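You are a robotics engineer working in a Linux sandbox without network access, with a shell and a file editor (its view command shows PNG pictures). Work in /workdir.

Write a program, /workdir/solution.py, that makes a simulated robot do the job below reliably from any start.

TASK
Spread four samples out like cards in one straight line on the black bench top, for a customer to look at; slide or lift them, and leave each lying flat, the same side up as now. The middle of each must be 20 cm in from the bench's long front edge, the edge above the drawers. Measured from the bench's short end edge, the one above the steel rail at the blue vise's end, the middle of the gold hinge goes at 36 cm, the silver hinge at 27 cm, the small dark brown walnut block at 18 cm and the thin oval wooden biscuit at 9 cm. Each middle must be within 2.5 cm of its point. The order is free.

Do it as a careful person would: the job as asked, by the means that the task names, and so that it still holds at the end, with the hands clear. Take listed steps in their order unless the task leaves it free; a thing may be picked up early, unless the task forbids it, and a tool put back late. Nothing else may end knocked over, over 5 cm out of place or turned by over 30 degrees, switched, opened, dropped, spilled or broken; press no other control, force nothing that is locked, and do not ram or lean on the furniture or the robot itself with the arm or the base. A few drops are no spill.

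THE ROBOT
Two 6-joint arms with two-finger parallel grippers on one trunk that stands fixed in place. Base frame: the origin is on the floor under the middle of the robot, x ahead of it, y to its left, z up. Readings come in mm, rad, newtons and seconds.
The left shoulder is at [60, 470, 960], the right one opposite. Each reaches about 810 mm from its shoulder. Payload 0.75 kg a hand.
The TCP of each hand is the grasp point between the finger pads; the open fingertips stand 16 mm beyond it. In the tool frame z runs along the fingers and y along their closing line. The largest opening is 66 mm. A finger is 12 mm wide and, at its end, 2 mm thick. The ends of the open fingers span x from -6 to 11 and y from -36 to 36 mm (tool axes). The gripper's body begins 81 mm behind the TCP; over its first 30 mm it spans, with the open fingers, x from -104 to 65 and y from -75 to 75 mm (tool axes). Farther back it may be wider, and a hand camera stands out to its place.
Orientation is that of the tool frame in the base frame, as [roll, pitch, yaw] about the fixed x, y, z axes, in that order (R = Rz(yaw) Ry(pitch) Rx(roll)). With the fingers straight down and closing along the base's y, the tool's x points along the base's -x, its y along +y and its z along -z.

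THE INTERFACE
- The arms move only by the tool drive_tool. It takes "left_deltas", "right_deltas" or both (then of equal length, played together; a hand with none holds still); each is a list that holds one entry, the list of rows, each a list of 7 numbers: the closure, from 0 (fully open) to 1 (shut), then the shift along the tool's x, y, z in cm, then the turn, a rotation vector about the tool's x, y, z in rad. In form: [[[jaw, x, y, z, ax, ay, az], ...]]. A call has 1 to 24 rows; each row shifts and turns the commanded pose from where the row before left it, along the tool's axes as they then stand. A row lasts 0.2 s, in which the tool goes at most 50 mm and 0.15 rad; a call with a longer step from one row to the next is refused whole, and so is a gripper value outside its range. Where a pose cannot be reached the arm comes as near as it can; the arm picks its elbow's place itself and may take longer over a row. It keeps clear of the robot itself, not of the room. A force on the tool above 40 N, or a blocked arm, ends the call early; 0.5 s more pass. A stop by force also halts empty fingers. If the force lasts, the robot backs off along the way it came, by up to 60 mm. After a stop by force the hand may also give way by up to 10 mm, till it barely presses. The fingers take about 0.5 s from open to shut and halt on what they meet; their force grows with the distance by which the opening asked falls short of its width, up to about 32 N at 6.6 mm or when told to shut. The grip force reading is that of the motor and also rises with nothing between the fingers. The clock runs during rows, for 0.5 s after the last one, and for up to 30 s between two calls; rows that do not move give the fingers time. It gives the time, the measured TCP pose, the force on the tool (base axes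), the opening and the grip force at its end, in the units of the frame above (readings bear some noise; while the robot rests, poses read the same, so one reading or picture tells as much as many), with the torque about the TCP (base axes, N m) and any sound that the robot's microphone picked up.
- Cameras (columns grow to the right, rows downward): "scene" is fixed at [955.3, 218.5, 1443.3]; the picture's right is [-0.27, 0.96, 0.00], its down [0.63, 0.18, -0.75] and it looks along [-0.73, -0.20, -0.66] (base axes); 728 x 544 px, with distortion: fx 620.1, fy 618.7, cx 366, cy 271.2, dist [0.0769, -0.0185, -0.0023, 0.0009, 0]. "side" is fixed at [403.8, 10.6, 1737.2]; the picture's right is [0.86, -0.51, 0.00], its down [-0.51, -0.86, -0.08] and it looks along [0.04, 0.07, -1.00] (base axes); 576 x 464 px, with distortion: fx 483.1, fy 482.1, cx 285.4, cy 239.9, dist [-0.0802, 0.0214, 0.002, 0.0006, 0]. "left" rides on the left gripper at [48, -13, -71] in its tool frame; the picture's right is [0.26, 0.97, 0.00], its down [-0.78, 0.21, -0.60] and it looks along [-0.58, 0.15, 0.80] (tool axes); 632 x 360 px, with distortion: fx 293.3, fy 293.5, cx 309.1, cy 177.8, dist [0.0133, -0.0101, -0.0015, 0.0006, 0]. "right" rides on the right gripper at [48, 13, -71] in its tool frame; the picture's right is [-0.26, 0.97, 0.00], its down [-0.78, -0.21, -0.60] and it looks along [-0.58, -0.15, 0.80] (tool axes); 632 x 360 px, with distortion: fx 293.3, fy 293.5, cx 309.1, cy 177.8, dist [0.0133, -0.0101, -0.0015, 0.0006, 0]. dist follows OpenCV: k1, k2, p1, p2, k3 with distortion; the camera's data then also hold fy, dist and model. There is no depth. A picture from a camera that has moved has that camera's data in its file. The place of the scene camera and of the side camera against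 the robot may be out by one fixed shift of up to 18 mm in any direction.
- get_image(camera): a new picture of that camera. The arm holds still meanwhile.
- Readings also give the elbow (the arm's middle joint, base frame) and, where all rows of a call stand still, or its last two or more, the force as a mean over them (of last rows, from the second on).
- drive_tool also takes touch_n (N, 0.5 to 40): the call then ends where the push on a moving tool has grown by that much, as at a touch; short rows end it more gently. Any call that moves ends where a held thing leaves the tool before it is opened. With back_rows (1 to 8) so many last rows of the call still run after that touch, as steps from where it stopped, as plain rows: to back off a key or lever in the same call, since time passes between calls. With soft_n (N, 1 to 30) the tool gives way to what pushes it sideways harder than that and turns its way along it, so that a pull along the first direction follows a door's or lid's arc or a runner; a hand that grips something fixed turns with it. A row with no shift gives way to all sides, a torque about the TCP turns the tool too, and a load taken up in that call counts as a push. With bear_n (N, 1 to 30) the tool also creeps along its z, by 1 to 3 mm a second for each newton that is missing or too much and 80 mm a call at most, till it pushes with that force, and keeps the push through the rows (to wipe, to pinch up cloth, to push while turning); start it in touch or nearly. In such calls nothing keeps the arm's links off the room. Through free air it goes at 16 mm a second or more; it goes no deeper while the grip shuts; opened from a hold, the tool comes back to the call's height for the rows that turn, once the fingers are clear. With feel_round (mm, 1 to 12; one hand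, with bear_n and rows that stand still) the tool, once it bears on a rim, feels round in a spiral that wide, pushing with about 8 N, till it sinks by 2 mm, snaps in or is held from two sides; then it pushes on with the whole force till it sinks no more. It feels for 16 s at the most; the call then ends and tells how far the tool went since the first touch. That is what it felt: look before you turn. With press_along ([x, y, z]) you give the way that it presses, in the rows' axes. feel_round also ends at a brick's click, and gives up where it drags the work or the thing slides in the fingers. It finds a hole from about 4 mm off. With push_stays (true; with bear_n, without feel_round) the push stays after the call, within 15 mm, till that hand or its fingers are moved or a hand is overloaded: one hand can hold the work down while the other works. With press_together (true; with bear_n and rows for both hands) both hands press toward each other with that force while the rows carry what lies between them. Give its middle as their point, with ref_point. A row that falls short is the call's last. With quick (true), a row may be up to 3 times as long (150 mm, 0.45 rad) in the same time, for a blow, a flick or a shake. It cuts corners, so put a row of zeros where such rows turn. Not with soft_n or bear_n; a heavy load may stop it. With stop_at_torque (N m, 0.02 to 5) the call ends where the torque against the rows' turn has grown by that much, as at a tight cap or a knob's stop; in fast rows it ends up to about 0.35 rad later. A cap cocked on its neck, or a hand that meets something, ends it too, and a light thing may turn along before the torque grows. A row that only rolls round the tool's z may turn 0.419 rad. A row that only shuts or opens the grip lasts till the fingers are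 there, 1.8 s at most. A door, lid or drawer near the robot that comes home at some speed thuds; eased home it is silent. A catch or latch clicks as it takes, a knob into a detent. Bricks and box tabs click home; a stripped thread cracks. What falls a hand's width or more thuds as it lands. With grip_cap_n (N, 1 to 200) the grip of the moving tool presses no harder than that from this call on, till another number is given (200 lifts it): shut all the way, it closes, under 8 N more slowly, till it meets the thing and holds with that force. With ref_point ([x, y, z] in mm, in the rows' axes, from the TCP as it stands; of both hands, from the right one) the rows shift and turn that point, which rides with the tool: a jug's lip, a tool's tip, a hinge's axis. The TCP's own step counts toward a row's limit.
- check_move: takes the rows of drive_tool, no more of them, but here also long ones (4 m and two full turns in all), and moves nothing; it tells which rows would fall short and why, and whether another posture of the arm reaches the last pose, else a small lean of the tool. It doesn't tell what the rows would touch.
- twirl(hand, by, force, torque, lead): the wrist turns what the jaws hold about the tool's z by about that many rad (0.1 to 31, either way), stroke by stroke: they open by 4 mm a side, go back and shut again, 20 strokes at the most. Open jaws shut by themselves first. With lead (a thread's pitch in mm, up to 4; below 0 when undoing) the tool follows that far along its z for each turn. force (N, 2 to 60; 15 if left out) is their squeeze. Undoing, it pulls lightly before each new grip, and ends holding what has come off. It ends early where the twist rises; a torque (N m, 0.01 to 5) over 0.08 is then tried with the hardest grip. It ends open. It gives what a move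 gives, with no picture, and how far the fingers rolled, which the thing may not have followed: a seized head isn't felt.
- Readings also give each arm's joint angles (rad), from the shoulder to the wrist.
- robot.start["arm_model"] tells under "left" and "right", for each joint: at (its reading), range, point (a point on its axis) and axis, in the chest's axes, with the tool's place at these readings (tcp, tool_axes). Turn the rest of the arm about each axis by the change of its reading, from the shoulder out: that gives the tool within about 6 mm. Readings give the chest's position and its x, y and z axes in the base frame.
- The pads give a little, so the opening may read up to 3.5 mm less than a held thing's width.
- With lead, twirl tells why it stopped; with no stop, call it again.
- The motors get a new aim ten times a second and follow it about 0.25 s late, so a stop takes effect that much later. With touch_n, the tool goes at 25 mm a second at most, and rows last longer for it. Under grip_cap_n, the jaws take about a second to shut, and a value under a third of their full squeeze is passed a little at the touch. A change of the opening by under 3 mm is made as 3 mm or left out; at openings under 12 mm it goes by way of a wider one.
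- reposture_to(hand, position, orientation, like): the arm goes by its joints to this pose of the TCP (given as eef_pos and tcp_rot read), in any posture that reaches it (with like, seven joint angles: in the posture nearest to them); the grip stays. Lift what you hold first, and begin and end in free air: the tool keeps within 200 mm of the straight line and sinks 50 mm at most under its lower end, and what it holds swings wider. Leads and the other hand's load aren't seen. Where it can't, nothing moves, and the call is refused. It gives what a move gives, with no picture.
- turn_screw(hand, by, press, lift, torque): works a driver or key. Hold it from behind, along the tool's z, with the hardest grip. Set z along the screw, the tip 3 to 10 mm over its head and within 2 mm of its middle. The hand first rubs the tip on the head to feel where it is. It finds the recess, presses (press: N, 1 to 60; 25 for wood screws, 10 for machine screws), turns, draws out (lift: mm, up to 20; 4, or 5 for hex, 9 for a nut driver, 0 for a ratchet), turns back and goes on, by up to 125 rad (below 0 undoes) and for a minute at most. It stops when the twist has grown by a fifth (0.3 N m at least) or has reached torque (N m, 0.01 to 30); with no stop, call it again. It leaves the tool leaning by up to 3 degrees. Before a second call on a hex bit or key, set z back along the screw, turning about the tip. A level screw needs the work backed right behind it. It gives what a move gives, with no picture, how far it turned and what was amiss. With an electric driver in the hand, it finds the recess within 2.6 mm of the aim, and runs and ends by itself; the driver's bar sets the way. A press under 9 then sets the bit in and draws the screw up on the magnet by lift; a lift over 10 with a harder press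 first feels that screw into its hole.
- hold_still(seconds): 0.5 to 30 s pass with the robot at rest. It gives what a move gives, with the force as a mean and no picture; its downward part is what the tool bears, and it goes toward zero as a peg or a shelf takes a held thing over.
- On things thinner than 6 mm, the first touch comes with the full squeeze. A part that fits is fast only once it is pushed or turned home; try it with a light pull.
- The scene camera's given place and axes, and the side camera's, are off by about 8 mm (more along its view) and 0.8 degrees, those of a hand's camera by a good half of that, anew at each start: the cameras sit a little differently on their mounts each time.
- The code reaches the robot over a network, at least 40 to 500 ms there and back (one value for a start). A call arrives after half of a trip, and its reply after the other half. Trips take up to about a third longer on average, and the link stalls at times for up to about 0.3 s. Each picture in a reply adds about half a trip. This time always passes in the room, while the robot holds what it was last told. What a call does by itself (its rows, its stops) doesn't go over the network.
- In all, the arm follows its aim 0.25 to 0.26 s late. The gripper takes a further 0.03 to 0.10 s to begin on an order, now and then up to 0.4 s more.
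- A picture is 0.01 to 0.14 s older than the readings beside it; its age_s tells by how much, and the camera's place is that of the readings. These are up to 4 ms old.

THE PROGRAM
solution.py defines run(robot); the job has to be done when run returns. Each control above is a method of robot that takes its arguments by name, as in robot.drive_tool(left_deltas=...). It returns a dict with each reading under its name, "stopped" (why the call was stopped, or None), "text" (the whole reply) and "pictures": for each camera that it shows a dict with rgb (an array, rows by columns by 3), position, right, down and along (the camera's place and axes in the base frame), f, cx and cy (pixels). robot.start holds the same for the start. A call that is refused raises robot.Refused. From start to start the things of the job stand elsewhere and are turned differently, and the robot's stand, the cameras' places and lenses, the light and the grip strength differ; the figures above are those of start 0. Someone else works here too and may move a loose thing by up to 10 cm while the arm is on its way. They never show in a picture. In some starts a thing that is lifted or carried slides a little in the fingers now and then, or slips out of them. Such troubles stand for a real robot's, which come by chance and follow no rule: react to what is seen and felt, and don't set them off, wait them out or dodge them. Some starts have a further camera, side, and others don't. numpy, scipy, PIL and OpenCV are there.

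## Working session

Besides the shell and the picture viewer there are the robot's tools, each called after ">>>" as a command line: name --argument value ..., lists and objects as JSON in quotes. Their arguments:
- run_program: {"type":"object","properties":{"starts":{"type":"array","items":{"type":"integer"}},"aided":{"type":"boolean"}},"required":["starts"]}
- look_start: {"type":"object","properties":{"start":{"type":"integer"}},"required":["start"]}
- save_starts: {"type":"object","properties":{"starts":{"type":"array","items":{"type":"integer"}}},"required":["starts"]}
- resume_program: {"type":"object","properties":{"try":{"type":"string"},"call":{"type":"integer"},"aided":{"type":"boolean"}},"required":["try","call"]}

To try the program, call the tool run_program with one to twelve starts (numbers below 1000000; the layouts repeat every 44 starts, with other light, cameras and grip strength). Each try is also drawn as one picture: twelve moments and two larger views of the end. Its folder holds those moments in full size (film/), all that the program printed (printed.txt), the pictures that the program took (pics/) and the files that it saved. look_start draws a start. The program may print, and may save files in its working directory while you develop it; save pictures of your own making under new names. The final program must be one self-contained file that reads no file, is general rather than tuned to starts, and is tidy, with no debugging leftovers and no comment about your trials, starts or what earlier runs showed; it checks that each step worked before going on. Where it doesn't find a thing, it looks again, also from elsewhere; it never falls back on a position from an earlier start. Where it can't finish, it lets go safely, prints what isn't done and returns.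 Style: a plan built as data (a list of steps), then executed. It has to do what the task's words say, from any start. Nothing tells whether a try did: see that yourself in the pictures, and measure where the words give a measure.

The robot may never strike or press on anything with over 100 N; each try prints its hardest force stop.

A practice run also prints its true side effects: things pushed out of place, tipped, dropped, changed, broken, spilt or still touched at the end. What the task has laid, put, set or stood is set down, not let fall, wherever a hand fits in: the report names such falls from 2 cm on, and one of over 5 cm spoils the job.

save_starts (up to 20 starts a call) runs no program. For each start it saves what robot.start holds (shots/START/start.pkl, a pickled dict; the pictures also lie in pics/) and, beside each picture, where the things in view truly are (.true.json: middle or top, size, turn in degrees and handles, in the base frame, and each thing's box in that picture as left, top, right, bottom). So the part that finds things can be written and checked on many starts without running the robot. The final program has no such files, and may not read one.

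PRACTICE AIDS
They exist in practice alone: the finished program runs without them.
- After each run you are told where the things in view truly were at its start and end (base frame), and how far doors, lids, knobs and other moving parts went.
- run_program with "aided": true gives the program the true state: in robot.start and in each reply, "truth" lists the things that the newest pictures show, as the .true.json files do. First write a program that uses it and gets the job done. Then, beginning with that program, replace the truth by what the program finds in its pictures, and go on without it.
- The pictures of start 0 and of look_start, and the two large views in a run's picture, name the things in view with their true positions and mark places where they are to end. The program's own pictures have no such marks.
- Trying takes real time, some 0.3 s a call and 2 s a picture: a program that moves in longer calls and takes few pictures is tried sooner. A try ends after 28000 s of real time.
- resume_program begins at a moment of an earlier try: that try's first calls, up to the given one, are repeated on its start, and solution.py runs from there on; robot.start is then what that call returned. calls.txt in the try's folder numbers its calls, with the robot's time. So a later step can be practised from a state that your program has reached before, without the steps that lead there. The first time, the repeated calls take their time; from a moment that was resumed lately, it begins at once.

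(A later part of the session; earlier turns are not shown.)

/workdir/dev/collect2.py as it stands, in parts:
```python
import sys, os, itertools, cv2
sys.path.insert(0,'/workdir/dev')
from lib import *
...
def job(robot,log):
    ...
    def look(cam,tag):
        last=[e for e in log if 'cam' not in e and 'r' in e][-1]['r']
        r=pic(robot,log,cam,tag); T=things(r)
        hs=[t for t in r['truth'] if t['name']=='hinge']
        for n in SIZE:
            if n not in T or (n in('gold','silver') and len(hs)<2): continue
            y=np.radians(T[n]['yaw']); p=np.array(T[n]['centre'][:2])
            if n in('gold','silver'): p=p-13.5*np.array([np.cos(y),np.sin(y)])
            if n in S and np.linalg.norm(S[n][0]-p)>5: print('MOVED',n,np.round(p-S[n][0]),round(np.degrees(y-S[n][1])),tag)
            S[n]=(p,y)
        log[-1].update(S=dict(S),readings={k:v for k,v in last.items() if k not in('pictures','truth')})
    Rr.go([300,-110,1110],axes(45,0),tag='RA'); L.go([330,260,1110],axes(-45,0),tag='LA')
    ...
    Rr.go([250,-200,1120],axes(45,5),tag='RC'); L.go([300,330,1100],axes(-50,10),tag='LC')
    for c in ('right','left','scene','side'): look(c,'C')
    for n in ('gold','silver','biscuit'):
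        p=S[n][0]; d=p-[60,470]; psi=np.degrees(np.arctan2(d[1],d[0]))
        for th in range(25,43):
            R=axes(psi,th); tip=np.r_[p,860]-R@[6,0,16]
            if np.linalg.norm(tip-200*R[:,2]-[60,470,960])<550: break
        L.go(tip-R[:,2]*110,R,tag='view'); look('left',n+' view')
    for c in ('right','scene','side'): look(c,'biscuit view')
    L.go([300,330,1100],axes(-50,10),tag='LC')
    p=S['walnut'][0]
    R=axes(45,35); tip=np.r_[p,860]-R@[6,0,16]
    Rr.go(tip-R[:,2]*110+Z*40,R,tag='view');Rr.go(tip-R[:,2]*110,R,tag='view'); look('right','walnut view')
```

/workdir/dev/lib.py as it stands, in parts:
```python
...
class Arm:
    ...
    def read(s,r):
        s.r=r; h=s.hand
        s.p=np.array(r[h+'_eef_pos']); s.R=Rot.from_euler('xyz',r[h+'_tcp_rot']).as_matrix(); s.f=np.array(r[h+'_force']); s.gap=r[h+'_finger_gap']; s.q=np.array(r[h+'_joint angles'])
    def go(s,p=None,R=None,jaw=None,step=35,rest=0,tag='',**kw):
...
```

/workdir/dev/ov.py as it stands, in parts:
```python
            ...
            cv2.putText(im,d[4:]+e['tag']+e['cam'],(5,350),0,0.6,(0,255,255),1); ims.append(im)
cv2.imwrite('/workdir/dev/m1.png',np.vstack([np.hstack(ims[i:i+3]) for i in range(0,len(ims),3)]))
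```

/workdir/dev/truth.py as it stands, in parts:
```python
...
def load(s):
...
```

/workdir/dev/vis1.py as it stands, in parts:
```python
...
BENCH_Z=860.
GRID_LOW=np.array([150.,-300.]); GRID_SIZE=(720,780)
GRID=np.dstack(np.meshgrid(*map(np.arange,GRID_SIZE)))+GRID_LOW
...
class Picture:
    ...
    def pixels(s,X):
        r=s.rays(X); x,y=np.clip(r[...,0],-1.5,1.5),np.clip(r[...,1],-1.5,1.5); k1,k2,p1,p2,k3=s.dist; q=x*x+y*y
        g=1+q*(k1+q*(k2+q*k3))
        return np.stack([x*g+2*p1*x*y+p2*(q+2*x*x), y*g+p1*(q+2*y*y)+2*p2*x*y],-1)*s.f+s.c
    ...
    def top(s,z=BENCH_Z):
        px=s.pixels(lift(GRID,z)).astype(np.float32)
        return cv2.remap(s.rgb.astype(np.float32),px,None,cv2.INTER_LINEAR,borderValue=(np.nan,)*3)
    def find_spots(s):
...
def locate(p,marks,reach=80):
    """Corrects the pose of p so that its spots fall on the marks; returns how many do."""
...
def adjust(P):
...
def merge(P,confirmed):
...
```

>>> run_program --starts '[0,2,3,5,7,9,12,17,19,23,35,39]' --aided true

```text
start 0: the program ran to its end; ended at 23 s after 27 calls; force stops 0; side effects: none; picture: runs/007_start0/film.png
truly, at the start (base frame, mm): hinge middle [584.0, 184.0, 863.0], turned -45.0 degrees; hinge middle [491.0, 66.0, 863.0], turned 45.0 degrees; walnut block middle [413.0, 112.0, 868.0], turned -45.0 degrees; joining biscuit middle [315.0, 54.0, 862.0], turned -45.0 degrees; vise crank middle [579.0, -98.0, 955.0], turned to 3960.0 degrees (shut 0.0, open 6750.0); vise jaw middle [638.0, -157.0, 972.0], slid to 44.0 (shut 0.0, open 75.0); pine block middle [693.0, 43.0, 892.0], turned -42.0 degrees; shop rag middle [483.0, -299.0, 685.0], its own corners [[379.0, -207.0, 616.0], [564.0, -400.0, 616.0], [581.0, -378.0,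 618.0], [396.0, -202.0, 619.0]], 13% lying open
truly, at the end (base frame, mm): hinge middle [584.0, 184.0, 863.0], turned -45.0 degrees; side bench front strip top [831.0, 442.0, 860.0], turned -45.0 degrees; hinge middle [491.0, 66.0, 863.0], turned 45.0 degrees; walnut block middle [413.0, 112.0, 868.0], turned -45.0 degrees; joining biscuit middle [315.0, 54.0, 862.0], turned -45.0 degrees; vise crank middle [579.0, -98.0, 955.0], turned to 3960.0 degrees (shut 0.0, open 6750.0); pine block middle [693.0, 43.0, 892.0], turned -42.0 degrees; vise jaw middle [638.0, -157.0, 972.0], slid to 44.0 (shut 0.0, open 75.0); glue tray middle [778.0, -42.0, 866.0], turned -45.0 degrees
truly, parts that move: vise crank turns from 0 (shut) to 6750 (open) degrees: 3960 at the start, 3960 to 3960 on the way, 3960 at the end; vise jaw slides from 0 (shut) to 75 (open) mm: 44 at the start, 44 to 44 on the way, 44 at the end; right top drawer slides from 0 (shut) to 420 (open) mm: 0 at the start, 0 to 0 on the way, 0 at the end

start 2: the program ran to its end; ended at 28 s after 27 calls; force stops 0; side effects: none; picture: runs/007_start2/film.png
truly, at the start (base frame, mm): hinge middle [603.0, 111.0, 863.0], turned -45.0 degrees; side bench front strip top [831.0, 371.0, 860.0], turned -45.0 degrees; hinge middle [484.0, 118.0, 863.0], turned 45.0 degrees; walnut block middle [363.0, 12.0, 868.0], turned -45.0 degrees; joining biscuit middle [346.0, -120.0, 862.0], turned -45.0 degrees; vise crank middle [579.0, -169.0, 955.0], turned to 3960.0 degrees (shut 0.0, open 6750.0); vise jaw middle [638.0, -228.0, 972.0], slid to 44.0 (shut 0.0, open 75.0); pine block middle [693.0, -28.0, 892.0], turned -42.0 degrees
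truly, at the end (base frame, mm): hinge middle [603.0, 111.0, 863.0], turned -45.0 degrees; side bench front strip top [831.0, 371.0, 860.0], turned -45.0 degrees; hinge middle [484.0, 118.0, 863.0], turned 45.0 degrees; walnut block middle [363.0, 12.0, 868.0], turned -45.0 degrees; joining biscuit middle [346.0, -120.0, 862.0], turned -45.0 degrees; vise crank middle [579.0, -169.0, 955.0], turned to 3960.0 degrees (shut 0.0, open 6750.0); vise jaw middle [638.0, -228.0, 972.0], slid to 44.0 (shut 0.0, open 75.0); pine block middle [693.0, -28.0, 892.0], turned -42.0 degrees
truly, parts that move: vise crank turns from 0 (shut) to 6750 (open) degrees: 3960 at the start, 3960 to 3960 on the way, 3960 at the end; vise jaw slides from 0 (shut) to 75 (open) mm: 44 at the start, 44 to 44 on the way, 44 at the end; right top drawer slides from 0 (shut) to 420 (open) mm: 0 at the start, 0 to 0 on the way, 0 at the end

start 3: the program ran to its end; ended at 34 s after 27 calls; force stops 0; side effects: none; picture: runs/007_start3/film.png
truly, at the start (base frame, mm): hinge middle [553.0, 81.0, 863.0], turned -45.0 degrees; side bench front strip top [795.0, 407.0, 860.0], turned -45.0 degrees; hinge middle [469.0, 131.0, 863.0], turned 45.0 degrees; walnut block middle [392.0, 151.0, 868.0], turned -45.0 degrees; joining biscuit middle [373.0, 72.0, 862.0], turned -45.0 degrees; vise crank middle [544.0, -133.0, 955.0], turned to 3960.0 degrees (shut 0.0, open 6750.0); vise jaw middle [603.0, -193.0, 972.0], slid to 44.0 (shut 0.0, open 75.0); pine block middle [658.0, 7.0, 892.0], turned -42.0 degrees; shop rag middle [447.0, -334.0, 685.0], its own corners [[343.0, -242.0, 616.0], [529.0, -436.0, 616.0], [546.0, -414.0, 618.0], [360.0, -237.0, 619.0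]], 13% lying open; glue tray middle [742.0, -77.0, 866.0], turned -45.0 degrees
truly, at the end (base frame, mm): hinge middle [553.0, 81.0, 863.0], turned -45.0 degrees; side bench front strip top [795.0, 407.0, 860.0], turned -45.0 degrees; hinge middle [469.0, 131.0, 863.0], turned 45.0 degrees; walnut block middle [392.0, 151.0, 868.0], turned -45.0 degrees; joining biscuit middle [373.0, 72.0, 862.0], turned -45.0 degrees; vise crank middle [544.0, -133.0, 955.0], turned to 3960.0 degrees (shut 0.0, open 6750.0); pine block middle [658.0, 7.0, 892.0], turned -42.0 degrees; vise jaw middle [603.0, -193.0, 972.0], slid to 44.0 (shut 0.0, open 75.0)
truly, parts that move: vise crank turns from 0 (shut) to 6750 (open) degrees: 3960 at the start, 3960 to 3960 on the way, 3960 at the end; vise jaw slides from 0 (shut) to 75 (open) mm: 44 at the start, 44 to 44 on the way, 44 at the end; right top drawer slides from 0 (shut) to 420 (open) mm: 0 at the start, 0 to 0 on the way, 0 at the end

start 5: the program ran to its end; ended at 22 s after 27 calls; force stops 0; side effects: none; picture: runs/007_start5/film.png
truly, at the start (base frame, mm): hinge middle [595.0, 173.0, 863.0], turned -45.0 degrees; side bench front strip top [831.0, 442.0, 860.0], turned -45.0 degrees; hinge middle [491.0, 142.0, 863.0], turned 45.0 degrees; walnut block middle [398.0, 57.0, 868.0], turned -45.0 degrees; joining biscuit middle [300.0, 38.0, 862.0], turned -45.0 degrees; vise crank middle [579.0, -98.0, 955.0], turned to 3960.0 degrees (shut 0.0, open 6750.0); vise jaw middle [638.0, -158.0, 972.0], slid to 44.0 (shut 0.0, open 75.0); shop rag middle [483.0, -299.0, 685.0], its own corners [[379.0, -207.0, 616.0], [564.0, -401.0, 616.0], [581.0, -378.0, 618.0], [395.0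, -202.0, 619.0]], 13% lying open; pine block middle [693.0, 42.0, 892.0], turned -42.0 degrees
truly, at the end (base frame, mm): hinge middle [595.0, 173.0, 863.0], turned -45.0 degrees; side bench front strip top [831.0, 442.0, 860.0], turned -45.0 degrees; hinge middle [491.0, 142.0, 863.0], turned 45.0 degrees; walnut block middle [398.0, 57.0, 868.0], turned -45.0 degrees; joining biscuit middle [300.0, 38.0, 862.0], turned -45.0 degrees; vise crank middle [579.0, -98.0, 955.0], turned to 3960.0 degrees (shut 0.0, open 6750.0); vise jaw middle [638.0, -158.0, 972.0], slid to 44.0 (shut 0.0, open 75.0); pine block middle [693.0, 42.0, 892.0], turned -42.0 degrees; shop rag middle [483.0, -299.0, 685.0], its own corners [[379.0, -207.0, 616.0], [564.0, -401.0, 616.0], [581.0, -378.0, 618.0], [395.0, -202.0, 619.0]], 13% lying open; glue tray middle [778.0, -42.0, 866.0], turned -45.0 degrees
truly, parts that move: vise crank turns from 0 (shut) to 6750 (open) degrees: 3960 at the start, 3960 to 3960 on the way, 3960 at the end; vise jaw slides from 0 (shut) to 75 (open) mm: 44 at the start, 44 to 44 on the way, 44 at the end; right top drawer slides from 0 (shut) to 420 (open) mm: 0 at the start, 0 to 0 on the way, 0 at the end

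start 7: the program ran to its end; ended at 23 s after 27 calls; force stops 0; side effects: none; picture: runs/007_start7/film.png
truly, at the start (base frame, mm): hinge middle [581.0, 133.0, 863.0], turned -45.0 degrees; side bench front strip top [831.0, 371.0, 860.0], turned -45.0 degrees; hinge middle [479.0, 74.0, 863.0], turned 45.0 degrees; walnut block middle [372.0, 11.0, 868.0], turned -45.0 degrees; joining biscuit middle [399.0, -62.0, 862.0], turned -45.0 degrees; vise crank middle [579.0, -169.0, 955.0], turned to 3960.0 degrees (shut 0.0, open 6750.0); vise jaw middle [638.0, -228.0, 972.0], slid to 44.0 (shut 0.0, open 75.0); pine block middle [693.0, -28.0, 892.0], turned -42.0 degrees
truly, at the end (base frame, mm): hinge middle [581.0, 133.0, 863.0], turned -45.0 degrees; side bench front strip top [831.0, 371.0, 860.0], turned -45.0 degrees; hinge middle [479.0, 74.0, 863.0], turned 45.0 degrees; walnut block middle [372.0, 11.0, 868.0], turned -45.0 degrees; joining biscuit middle [399.0, -62.0, 862.0], turned -45.0 degrees; vise crank middle [579.0, -169.0, 955.0], turned to 3960.0 degrees (shut 0.0, open 6750.0); vise jaw middle [638.0, -228.0, 972.0], slid to 44.0 (shut 0.0, open 75.0); pine block middle [693.0, -28.0, 892.0], turned -42.0 degrees
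truly, parts that move: vise crank turns from 0 (shut) to 6750 (open) degrees: 3960 at the start, 3960 to 3960 on the way, 3960 at the end; vise jaw slides from 0 (shut) to 75 (open) mm: 44 at the start, 44 to 44 on the way, 44 at the end; right top drawer slides from 0 (shut) to 420 (open) mm: 0 at the start, 0 to 0 on the way, 0 at the end

start 9: the program ran to its end; ended at 24 s after 27 calls; force stops 0; side effects: none; picture: runs/007_start9/film.png
truly, at the start (base frame, mm): hinge middle [606.0, 220.0, 863.0], turned -45.0 degrees; side bench front strip top [866.0, 478.0, 860.0], turned -45.0 degrees; hinge middle [517.0, 206.0, 863.0], turned 45.0 degrees; walnut block middle [438.0, 112.0, 868.0], turned -45.0 degrees; joining biscuit middle [375.0, 42.0, 862.0], turned -45.0 degrees; vise crank middle [614.0, -63.0, 955.0], turned to 3960.0 degrees (shut 0.0, open 6750.0); vise jaw middle [674.0, -122.0, 972.0], slid to 44.0 (shut 0.0, open 75.0)
truly, at the end (base frame, mm): hinge middle [606.0, 220.0, 863.0], turned -45.0 degrees; side bench front strip top [866.0, 478.0, 860.0], turned -45.0 degrees; hinge middle [517.0, 206.0, 863.0], turned 45.0 degrees; walnut block middle [438.0, 112.0, 868.0], turned -45.0 degrees; joining biscuit middle [375.0, 42.0, 862.0], turned -45.0 degrees; vise crank middle [614.0, -63.0, 955.0], turned to 3960.0 degrees (shut 0.0, open 6750.0); vise jaw middle [674.0, -122.0, 972.0], slid to 44.0 (shut 0.0, open 75.0); pine block middle [728.0, 78.0, 892.0], turned -42.0 degrees; glue tray middle [813.0, -7.0, 866.0], turned -45.0 degrees
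truly, parts that move: vise crank turns from 0 (shut) to 6750 (open) degrees: 3960 at the start, 3960 to 3960 on the way, 3960 at the end; vise jaw slides from 0 (shut) to 75 (open) mm: 44 at the start, 44 to 44 on the way, 44 at the end; right top drawer slides from 0 (shut) to 420 (open) mm: 0 at the start, 0 to 0 on the way, 0 at the end

start 12: the program ran to its end; ended at 22 s after 27 calls; force stops 0; side effects: none; picture: runs/007_start12/film.png
truly, at the start (base frame, mm): hinge middle [542.0, 243.0, 863.0], turned -45.0 degrees; side bench front strip top [795.0, 477.0, 860.0], turned -45.0 degrees; hinge middle [445.0, 201.0, 863.0], turned 45.0 degrees; walnut block middle [429.0, 110.0, 868.0], turned -45.0 degrees; joining biscuit middle [334.0, 88.0, 862.0], turned -45.0 degrees; vise crank middle [544.0, -63.0, 955.0], turned to 3960.0 degrees (shut 0.0, open 6750.0); vise jaw middle [603.0, -122.0, 972.0], slid to 44.0 (shut 0.0, open 75.0); pine block middle [658.0, 78.0, 892.0], turned -42.0 degrees; shop rag middle [447.0, -263.0, 685.0], its own corners [[343.0, -171.0, 616.0], [528.0, -365.0, 616.0], [546.0, -343.0, 618.0], [360.0, -167.0, 619.0]], 13% lying open; glue tray middle [742.0, -7.0, 866.0], turned -45.0 degrees
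truly, at the end (base frame, mm): hinge middle [542.0, 243.0, 863.0], turned -45.0 degrees; side bench front strip top [795.0, 477.0, 860.0], turned -45.0 degrees; hinge middle [445.0, 201.0, 863.0], turned 45.0 degrees; walnut block middle [429.0, 110.0, 868.0], turned -45.0 degrees; joining biscuit middle [334.0, 88.0, 862.0], turned -45.0 degrees; vise crank middle [544.0, -63.0, 955.0], turned to 3960.0 degrees (shut 0.0, open 6750.0); vise jaw middle [603.0, -122.0, 972.0], slid to 44.0 (shut 0.0, open 75.0); pine block middle [658.0, 78.0, 892.0], turned -42.0 degrees; glue tray middle [742.0, -7.0, 866.0], turned -45.0 degrees; shop rag middle [447.0, -263.0, 685.0], its own corners [[343.0, -171.0, 616.0], [528.0, -365.0, 616.0], [546.0, -343.0, 618.0], [360.0, -167.0, 619.0]], 13% lying open
truly, parts that move: vise crank turns from 0 (shut) to 6750 (open) degrees: 3960 at the start, 3960 to 3960 on the way, 3960 at the end; vise jaw slides from 0 (shut) to 75 (open) mm: 44 at the start, 44 to 44 on the way, 44 at the end; right top drawer slides from 0 (shut) to 420 (open) mm: 0 at the start, 0 to 0 on the way, 0 at the end

start 17: the program ran to its end; ended at 23 s after 27 calls; force stops 0; side effects: none; picture: runs/007_start17/film.png
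truly, at the start (base frame, mm): hinge middle [594.0, 259.0, 863.0], turned -45.0 degrees; side bench front strip top [831.0, 513.0, 860.0], turned -45.0 degrees; hinge middle [488.0, 189.0, 863.0], turned 45.0 degrees; walnut block middle [426.0, 59.0, 868.0], turned -45.0 degrees; joining biscuit middle [322.0, 141.0, 862.0], turned -45.0 degrees; vise crank middle [579.0, -28.0, 955.0], turned to 3960.0 degrees (shut 0.0, open 6750.0); vise jaw middle [638.0, -87.0, 972.0], slid to 44.0 (shut 0.0, open 75.0); shop rag middle [483.0, -228.0, 685.0], its own corners [[379.0, -136.0, 616.0], [564.0, -330.0, 616.0], [581.0, -308.0, 618.0], [395.0, -131.0, 619.0]], 13% lying open; pine block middle [693.0, 113.0, 892.0], turned -42.0 degrees
truly, at the end (base frame, mm): hinge middle [594.0, 259.0, 863.0], turned -45.0 degrees; side bench front strip top [831.0, 513.0, 860.0], turned -45.0 degrees; hinge middle [488.0, 189.0, 863.0], turned 45.0 degrees; walnut block middle [426.0, 59.0, 868.0], turned -45.0 degrees; joining biscuit middle [322.0, 141.0, 862.0], turned -45.0 degrees; vise crank middle [579.0, -28.0, 955.0], turned to 3960.0 degrees (shut 0.0, open 6750.0); vise jaw middle [638.0, -87.0, 972.0], slid to 44.0 (shut 0.0, open 75.0); pine block middle [693.0, 113.0, 892.0], turned -42.0 degrees; shop rag middle [483.0, -228.0, 685.0], its own corners [[379.0, -136.0, 616.0], [564.0, -330.0, 616.0], [581.0, -308.0, 618.0], [395.0, -131.0, 619.0]], 13% lying open; glue tray middle [778.0, 28.0, 866.0], turned -45.0 degrees
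truly, parts that move: vise crank turns from 0 (shut) to 6750 (open) degrees: 3960 at the start, 3960 to 3960 on the way, 3960 at the end; vise jaw slides from 0 (shut) to 75 (open) mm: 44 at the start, 44 to 44 on the way, 44 at the end; right top drawer slides from 0 (shut) to 420 (open) mm: 0 at the start, 0 to 0 on the way, 0 at the end

start 19: the program ran to its end; ended at 26 s after 27 calls; force stops 0; side effects: none; picture: runs/007_start19/film.png
truly, at the start (base frame, mm): hinge middle [583.0, 222.0, 863.0], turned -45.0 degrees; side bench front strip top [831.0, 442.0, 860.0], turned -45.0 degrees; hinge middle [476.0, 175.0, 863.0], turned 45.0 degrees; walnut block middle [341.0, 105.0, 868.0], turned -45.0 degrees; joining biscuit middle [291.0, 46.0, 862.0], turned -45.0 degrees; vise crank middle [579.0, -98.0, 955.0], turned to 3960.0 degrees (shut 0.0, open 6750.0); vise jaw middle [638.0, -157.0, 972.0], slid to 44.0 (shut 0.0, open 75.0)
truly, at the end (base frame, mm): hinge middle [583.0, 222.0, 863.0], turned -45.0 degrees; side bench front strip top [831.0, 442.0, 860.0], turned -45.0 degrees; hinge middle [476.0, 175.0, 863.0], turned 45.0 degrees; walnut block middle [341.0, 105.0, 868.0], turned -45.0 degrees; joining biscuit middle [291.0, 46.0, 862.0], turned -45.0 degrees; vise crank middle [579.0, -98.0, 955.0], turned to 3960.0 degrees (shut 0.0, open 6750.0); vise jaw middle [638.0, -157.0, 972.0], slid to 44.0 (shut 0.0, open 75.0); pine block middle [693.0, 43.0, 892.0], turned -42.0 degrees
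truly, parts that move: vise crank turns from 0 (shut) to 6750 (open) degrees: 3960 at the start, 3960 to 3960 on the way, 3960 at the end; vise jaw slides from 0 (shut) to 75 (open) mm: 44 at the start, 44 to 44 on the way, 44 at the end; right top drawer slides from 0 (shut) to 420 (open) mm: 0 at the start, 0 to 0 on the way, 0 at the end

start 23: the program ran to its end; ended at 27 s after 27 calls; force stops 0; side effects: none; picture: runs/007_start23/film.png
truly, at the start (base frame, mm): hinge middle [638.0, 145.0, 863.0], turned -45.0 degrees; side bench front strip top [866.0, 407.0, 860.0], turned -45.0 degrees; hinge middle [548.0, 105.0, 863.0], turned 45.0 degrees; walnut block middle [470.0, -12.0, 868.0], turned -45.0 degrees; joining biscuit middle [308.0, -13.0, 862.0], turned -45.0 degrees; vise crank middle [615.0, -133.0, 955.0], turned to 3960.0 degrees (shut 0.0, open 6750.0); vise jaw middle [674.0, -193.0, 972.0], slid to 44.0 (shut 0.0, open 75.0); pine block middle [728.0, 7.0, 892.0], turned -42.0 degrees
truly, at the end (base frame, mm): hinge middle [638.0, 145.0, 863.0], turned -45.0 degrees; side bench front strip top [866.0, 407.0, 860.0], turned -45.0 degrees; hinge middle [548.0, 105.0, 863.0], turned 45.0 degrees; walnut block middle [470.0, -12.0, 868.0], turned -45.0 degrees; joining biscuit middle [308.0, -13.0, 862.0], turned -45.0 degrees; vise crank middle [615.0, -133.0, 955.0], turned to 3960.0 degrees (shut 0.0, open 6750.0); vise jaw middle [674.0, -193.0, 972.0], slid to 44.0 (shut 0.0, open 75.0); pine block middle [728.0, 7.0, 892.0], turned -42.0 degrees; glue tray middle [813.0, -77.0, 866.0], turned -45.0 degrees; shop rag middle [518.0, -334.0, 685.0], its own corners [[414.0, -242.0, 616.0], [599.0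, -436.0, 616.0], [616.0, -414.0, 618.0], [431.0, -237.0, 619.0]], 13% lying open
truly, parts that move: vise crank turns from 0 (shut) to 6750 (open) degrees: 3960 at the start, 3960 to 3960 on the way, 3960 at the end; vise jaw slides from 0 (shut) to 75 (open) mm: 44 at the start, 44 to 44 on the way, 44 at the end; right top drawer slides from 0 (shut) to 420 (open) mm: 0 at the start, 0 to 0 on the way, 0 at the end

start 35: the program ran to its end; ended at 25 s after 27 calls; force stops 0; side effects: none; picture: runs/007_start35/film.png
truly, at the start (base frame, mm): hinge middle [567.0, 122.0, 863.0], turned -45.0 degrees; side bench front strip top [831.0, 371.0, 860.0], turned -45.0 degrees; hinge middle [467.0, 79.0, 863.0], turned 45.0 degrees; walnut block middle [458.0, -88.0, 868.0], turned -45.0 degrees; joining biscuit middle [329.0, -50.0, 862.0], turned -45.0 degrees; vise crank middle [579.0, -169.0, 955.0], turned to 3960.0 degrees (shut 0.0, open 6750.0); vise jaw middle [638.0, -228.0, 972.0], slid to 44.0 (shut 0.0, open 75.0)
truly, at the end (base frame, mm): hinge middle [567.0, 122.0, 863.0], turned -45.0 degrees; side bench front strip top [831.0, 371.0, 860.0], turned -45.0 degrees; hinge middle [467.0, 79.0, 863.0], turned 45.0 degrees; walnut block middle [458.0, -88.0, 868.0], turned -45.0 degrees; joining biscuit middle [329.0, -50.0, 862.0], turned -45.0 degrees; vise crank middle [579.0, -169.0, 955.0], turned to 3960.0 degrees (shut 0.0, open 6750.0); vise jaw middle [638.0, -228.0, 972.0], slid to 44.0 (shut 0.0, open 75.0); pine block middle [693.0, -28.0, 892.0], turned -42.0 degrees; shop rag middle [483.0, -369.0, 685.0], its own corners [[379.0, -277.0, 616.0], [564.0, -471.0, 616.0], [581.0, -449.0, 618.0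], [395.0, -273.0, 619.0]], 13% lying open; glue tray middle [778.0, -113.0, 866.0], turned -45.0 degrees
truly, parts that move: vise crank turns from 0 (shut) to 6750 (open) degrees: 3960 at the start, 3960 to 3960 on the way, 3960 at the end; vise jaw slides from 0 (shut) to 75 (open) mm: 44 at the start, 44 to 44 on the way, 44 at the end; right top drawer slides from 0 (shut) to 420 (open) mm: 0 at the start, 0 to 0 on the way, 0 at the end

start 39: the program ran to its end; ended at 26 s after 27 calls; force stops 0; side effects: none; picture: runs/007_start39/film.png
truly, at the start (base frame, mm): hinge middle [517.0, 173.0, 863.0], turned -45.0 degrees; side bench front strip top [795.0, 407.0, 860.0], turned -45.0 degrees; hinge middle [453.0, 129.0, 863.0], turned 45.0 degrees; walnut block middle [409.0, -30.0, 868.0], turned -45.0 degrees; joining biscuit middle [301.0, 31.0, 862.0], turned -45.0 degrees; vise crank middle [544.0, -134.0, 955.0], turned to 3960.0 degrees (shut 0.0, open 6750.0); vise jaw middle [603.0, -193.0, 972.0], slid to 44.0 (shut 0.0, open 75.0); pine block middle [658.0, 7.0, 892.0], turned -42.0 degrees
truly, at the end (base frame, mm): hinge middle [517.0, 173.0, 863.0], turned -45.0 degrees; side bench front strip top [795.0, 407.0, 860.0], turned -45.0 degrees; hinge middle [453.0, 129.0, 863.0], turned 45.0 degrees; walnut block middle [409.0, -30.0, 868.0], turned -45.0 degrees; joining biscuit middle [301.0, 31.0, 862.0], turned -45.0 degrees; vise crank middle [544.0, -134.0, 955.0], turned to 3960.0 degrees (shut 0.0, open 6750.0); vise jaw middle [603.0, -193.0, 972.0], slid to 44.0 (shut 0.0, open 75.0); pine block middle [658.0, 7.0, 892.0], turned -42.0 degrees; shop rag middle [447.0, -334.0, 685.0], its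 own corners [[343.0, -242.0, 616.0], [528.0, -436.0, 616.0], [546.0, -414.0, 618.0], [360.0, -238.0, 619.0]], 13% lying open; glue tray middle [742.0, -78.0, 866.0], turned -45.0 degrees
truly, parts that move: vise crank turns from 0 (shut) to 6750 (open) degrees: 3960 at the start, 3960 to 3960 on the way, 3960 at the end; vise jaw slides from 0 (shut) to 75 (open) mm: 44 at the start, 44 to 44 on the way, 44 at the end; right top drawer slides from 0 (shut) to 420 (open) mm: 0 at the start, 0 to 0 on the way, 0 at the end
```

```bash
cd /workdir; cat > dev/fm.py <<'E'
import sys,pickle,itertools; sys.path.insert(0,'/workdir/dev')
from vis1 import *
ims=[]
FINGER=np.array([[x,y,z] for z,xs,ys in ((20,(-11,15),(28,41)),(-48,(-25,30),(28,75))) for x in xs for y in ys],float)
for s,tag,cam in [(0,'A','right'),(2,'A','left'),(3,'gold view','left'),(5,'walnut view','right'),(7,'silver view','left'),(9,'biscuit view','left'),(12,'walnut view','right'),(19,'B','right'),(23,'C','right')]:
    log=pickle.load(open(f'/workdir/runs/007_start{s}/log.pkl','rb'))
    e=[e for e in log if e.get('cam')==cam and e['tag']==tag][0]
    p=Picture(cam,e['r']['pictures'][cam]); r=e['readings']
    R=Rot.from_euler('xyz',r[cam+'_tcp_rot']).as_matrix(); t=np.array(r[cam+'_eef_pos'])
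    im=np.ascontiguousarray(p.rgb[:,:,::-1])
    for sg in (1,-1):
        px=p.pixels(FINGER*[1,sg,1]@R.T+t)
        cv2.polylines(im,[cv2.convexHull(px.astype(np.int32))],True,(0,255,0),1)
    cv2.putText(im,f'{s} {tag} {cam}',(5,350),0,.55,(0,255,255))
    ims.append(im)
cv2.imwrite('/workdir/dev/m1.png',np.vstack([np.hstack(ims[i:i+3]) for i in range(0,9,3)]))
E
python dev/fm.py
```

```text
(no output)
```

View /workdir/dev/m1.png

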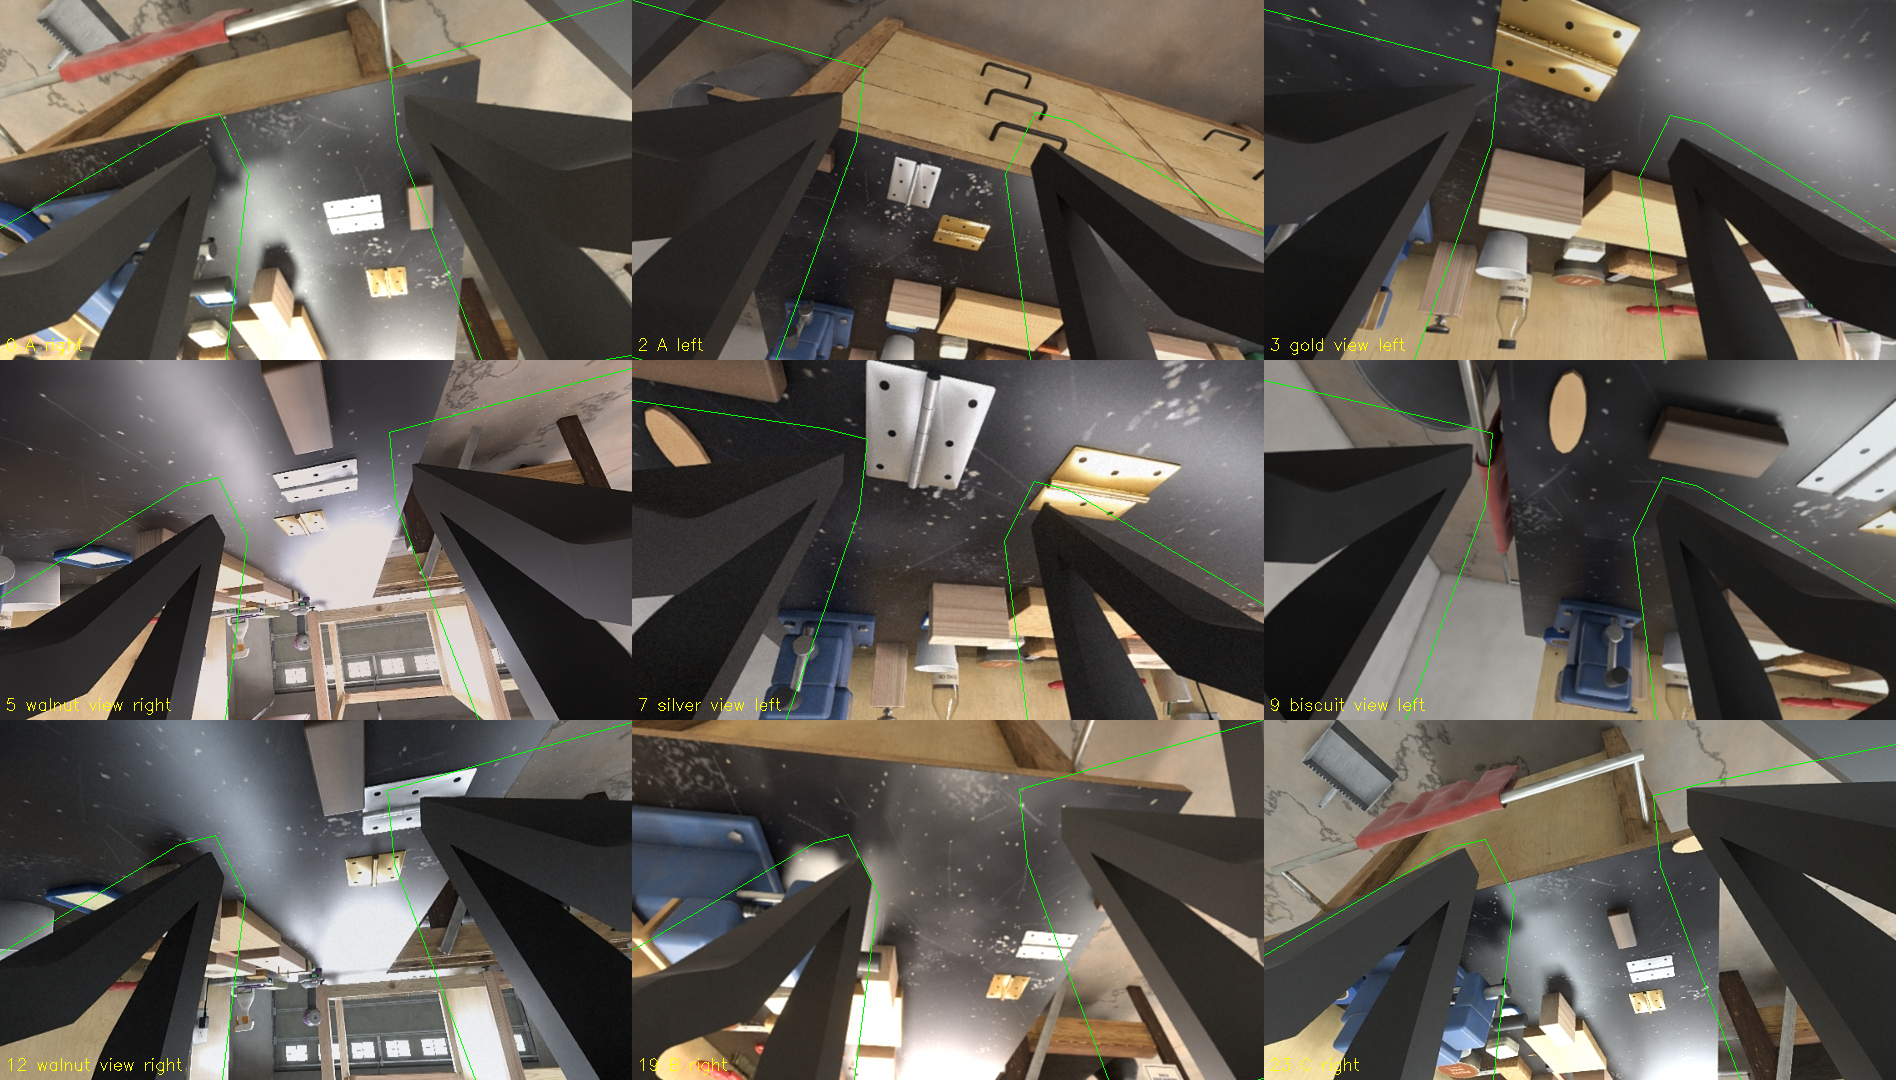

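```bash
cd /workdir; cat > dev/vis2.py <<'E'
import itertools
import numpy as np, cv2
from scipy.spatial.transform import Rotation as Rot
from scipy.spatial import cKDTree
from scipy.optimize import least_squares
from vis1 import BENCH_Z,GRID_LOW,GRID_SIZE,GRID,lift,sample,describe,nearest,fit_pose,locate,adjust,merge
import vis1
HANDS=('left','right')
def box(xs,ys,zs): return np.array(list(itertools.product(xs,ys,zs)),float)
FINGER=np.vstack([box((-9,13),(30,38),(18,)),box((-25,20),(30,68),(-48,))])
FINGERS=[FINGER,FINGER*[1,-1,1]]
BODY=[box((-104,65),(-35,35),(-65,-125)),box((-40,30),(-80,80),(-45,-125)),box((-45,45),(-45,45),(-100,-240))]
SHOULDER={'left':np.array([60,470,960.]),'right':np.array([60,-470,960.])}
def robot_parts(r,camera):
    parts=[]
    for h in HANDS:
        R=Rot.from_euler('xyz',r[h+'_tcp_rot']).as_matrix(); p=np.array(r[h+'_eef_pos'])
        parts+=[q@R.T+p for q in FINGERS+([] if h==camera else BODY)]
        if h!=camera:
            j=[p-200*R[:,2],np.array(r[h+'_elbow']),SHOULDER[h]]; c=box(*[(-35,35)]*3)
            parts+=[np.vstack([a+c,b+c]) for a,b in zip(j,j[1:])]
    return parts
class Picture(vis1.Picture):
    def __init__(s,name,d,r):
        super().__init__(name,d)
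        hidden=np.zeros(s.rgb.shape[:2],np.uint8)
        for part in robot_parts(r,name):
            if ((part-s.t0)@s.R0[:,2]).min()>5: cv2.fillConvexPoly(hidden,cv2.convexHull(s.pixels(part).astype(np.int32)),1)
        s.raw=s.rgb; s.rgb=np.where(hidden[...,None],np.nan,s.rgb).astype(np.float32)
E
cat > dev/reg.py <<'E'
import sys,pickle,time,glob,os; sys.path.insert(0,'/workdir/dev')
from vis2 import *
np.set_printoptions(precision=1,suppress=True,linewidth=200)
for d in sorted(glob.glob('/workdir/runs/007_start*')):
    log=pickle.load(open(f'{d}/log.pkl','rb'))
    E=[e for e in log if 'cam' in e]
    P=[Picture(e['cam'],e['r']['pictures'][e['cam']],e['readings']) for e in E]
    t=time.time()
    S=[P[i] for i in (7,6,0,1,2,3,4,5)]
    for p in S: p.find_spots()
    done=[S[0]]; o=''
    for p in S[1:]:
        n=locate(p,merge(done,1 if len(done)<3 else 2)); o+=f'{p.name[:2]} {len(p.spot_rays)}/{n} '; done.append(p)
    for p in done: p.find_spots()
    adjust(done); M=merge(done,2); o+=f'| {len(M)} {time.time()-t:.1f}s |'
    last={'left':P[5].fix.copy(),'right':P[4].fix.copy(),'scene':P[6].fix,'side':P[7].fix}
    for e,p in list(zip(E,P))[8:]:
        p.fix=last[p.name].copy()
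        if p.name in HANDS:
            p.find_spots(); n=locate(p,M,40); o+=f' {len(p.spot_rays)}/{n}'
    print(os.path.basename(d),o)
    pickle.dump(dict(P=P,M=M,S=[e['S'] for e in E],tags=[e['tag'] for e in E],C=log[1]['C']),open(f'/workdir/dev/reg_{os.path.basename(d)[9:]}.pkl','wb'))
E
python dev/reg.py
cat > dev/tv.py <<'E'
import sys,pickle; sys.path.insert(0,'/workdir/dev')
from vis2 import *
import warnings; warnings.simplefilter('ignore')
ims=[]
for s in sys.argv[1:]:
    D=pickle.load(open(f'/workdir/dev/reg_{s}.pkl','rb'))
    T=np.array([p.top(862) for p in D['P'][:8]])
    im=np.nan_to_num(np.nanmedian(T,0)).astype(np.uint8)[60:720,:620,::-1].copy(); cv2.putText(im,s,(5,20),0,.7,(0,255,255))
    ims.append(cv2.resize(im,None,fx=.75,fy=.75,interpolation=cv2.INTER_AREA))
cv2.imwrite('/workdir/dev/m1.png',np.vstack([np.hstack(ims[i:i+4]) for i in range(0,len(ims),4)]))
E
python dev/tv.py 0 2 3 5 7 9 12 17 19 23 35 39
```

```text
007_start0 sc 300/191 ri 164/137 le 126/94 ri 171/134 le 157/125 ri 115/96 le 122/90 | 285 1.2s | 73/57 99/83 71/67 109/97 72/57
007_start12 sc 281/190 ri 221/149 le 252/118 ri 208/140 le 211/138 ri 155/110 le 219/145 | 366 1.2s | 85/57 137/115 99/91 164/114 83/68
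007_start17 sc 262/166 ri 152/115 le 225/92 ri 176/119 le 215/157 ri 130/86 le 169/128 | 321 1.2s | 63/41 119/104 95/85 135/91 65/55
007_start19 sc 350/233 ri 174/134 le 147/108 ri 188/142 le 144/119 ri 116/90 le 126/95 | 325 1.2s | 69/51 89/85 77/55 112/92 82/59
007_start2 sc 323/218 ri 195/151 le 196/123 ri 195/149 le 198/113 ri 135/109 le 164/113 | 320 1.3s | 77/62 121/106 69/65 101/80 86/70
007_start23 sc 318/198 ri 180/141 le 172/107 ri 226/155 le 171/105 ri 159/124 le 131/89 | 318 1.5s | 79/66 104/81 75/64 147/123 90/68
007_start3 sc 254/176 ri 185/151 le 159/81 ri 159/129 le 155/110 ri 127/107 le 144/96 | 295 1.5s | 78/63 92/76 101/89 127/105 66/52
007_start35 sc 187/95 ri 183/144 le 153/73 ri 174/116 le 146/83 ri 132/105 le 127/78 | 291 1.5s | 78/64 120/100 99/82 122/97 77/61
007_start39 sc 314/170 ri 141/112 le 146/83 ri 126/106 le 168/108 ri 104/79 le 134/100 | 296 1.5s | 91/73 97/80 88/79 90/73 62/51
007_start5 sc 294/183 ri 221/172 le 146/94 ri 223/161 le 148/118 ri 170/129 le 123/87 | 318 1.6s | 71/62 98/92 81/74 159/131 90/61
007_start7 sc 344/211 ri 224/173 le 221/114 ri 227/156 le 192/115 ri 167/120 le 194/104 | 320 1.4s | 98/68 117/96 128/105 126/99 105/78
007_start9 sc 301/181 ri 172/127 le 178/110 ri 199/143 le 180/140 ri 132/104 le 135/108 | 319 1.6s | 87/71 106/101 84/80 146/107 74/63
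```

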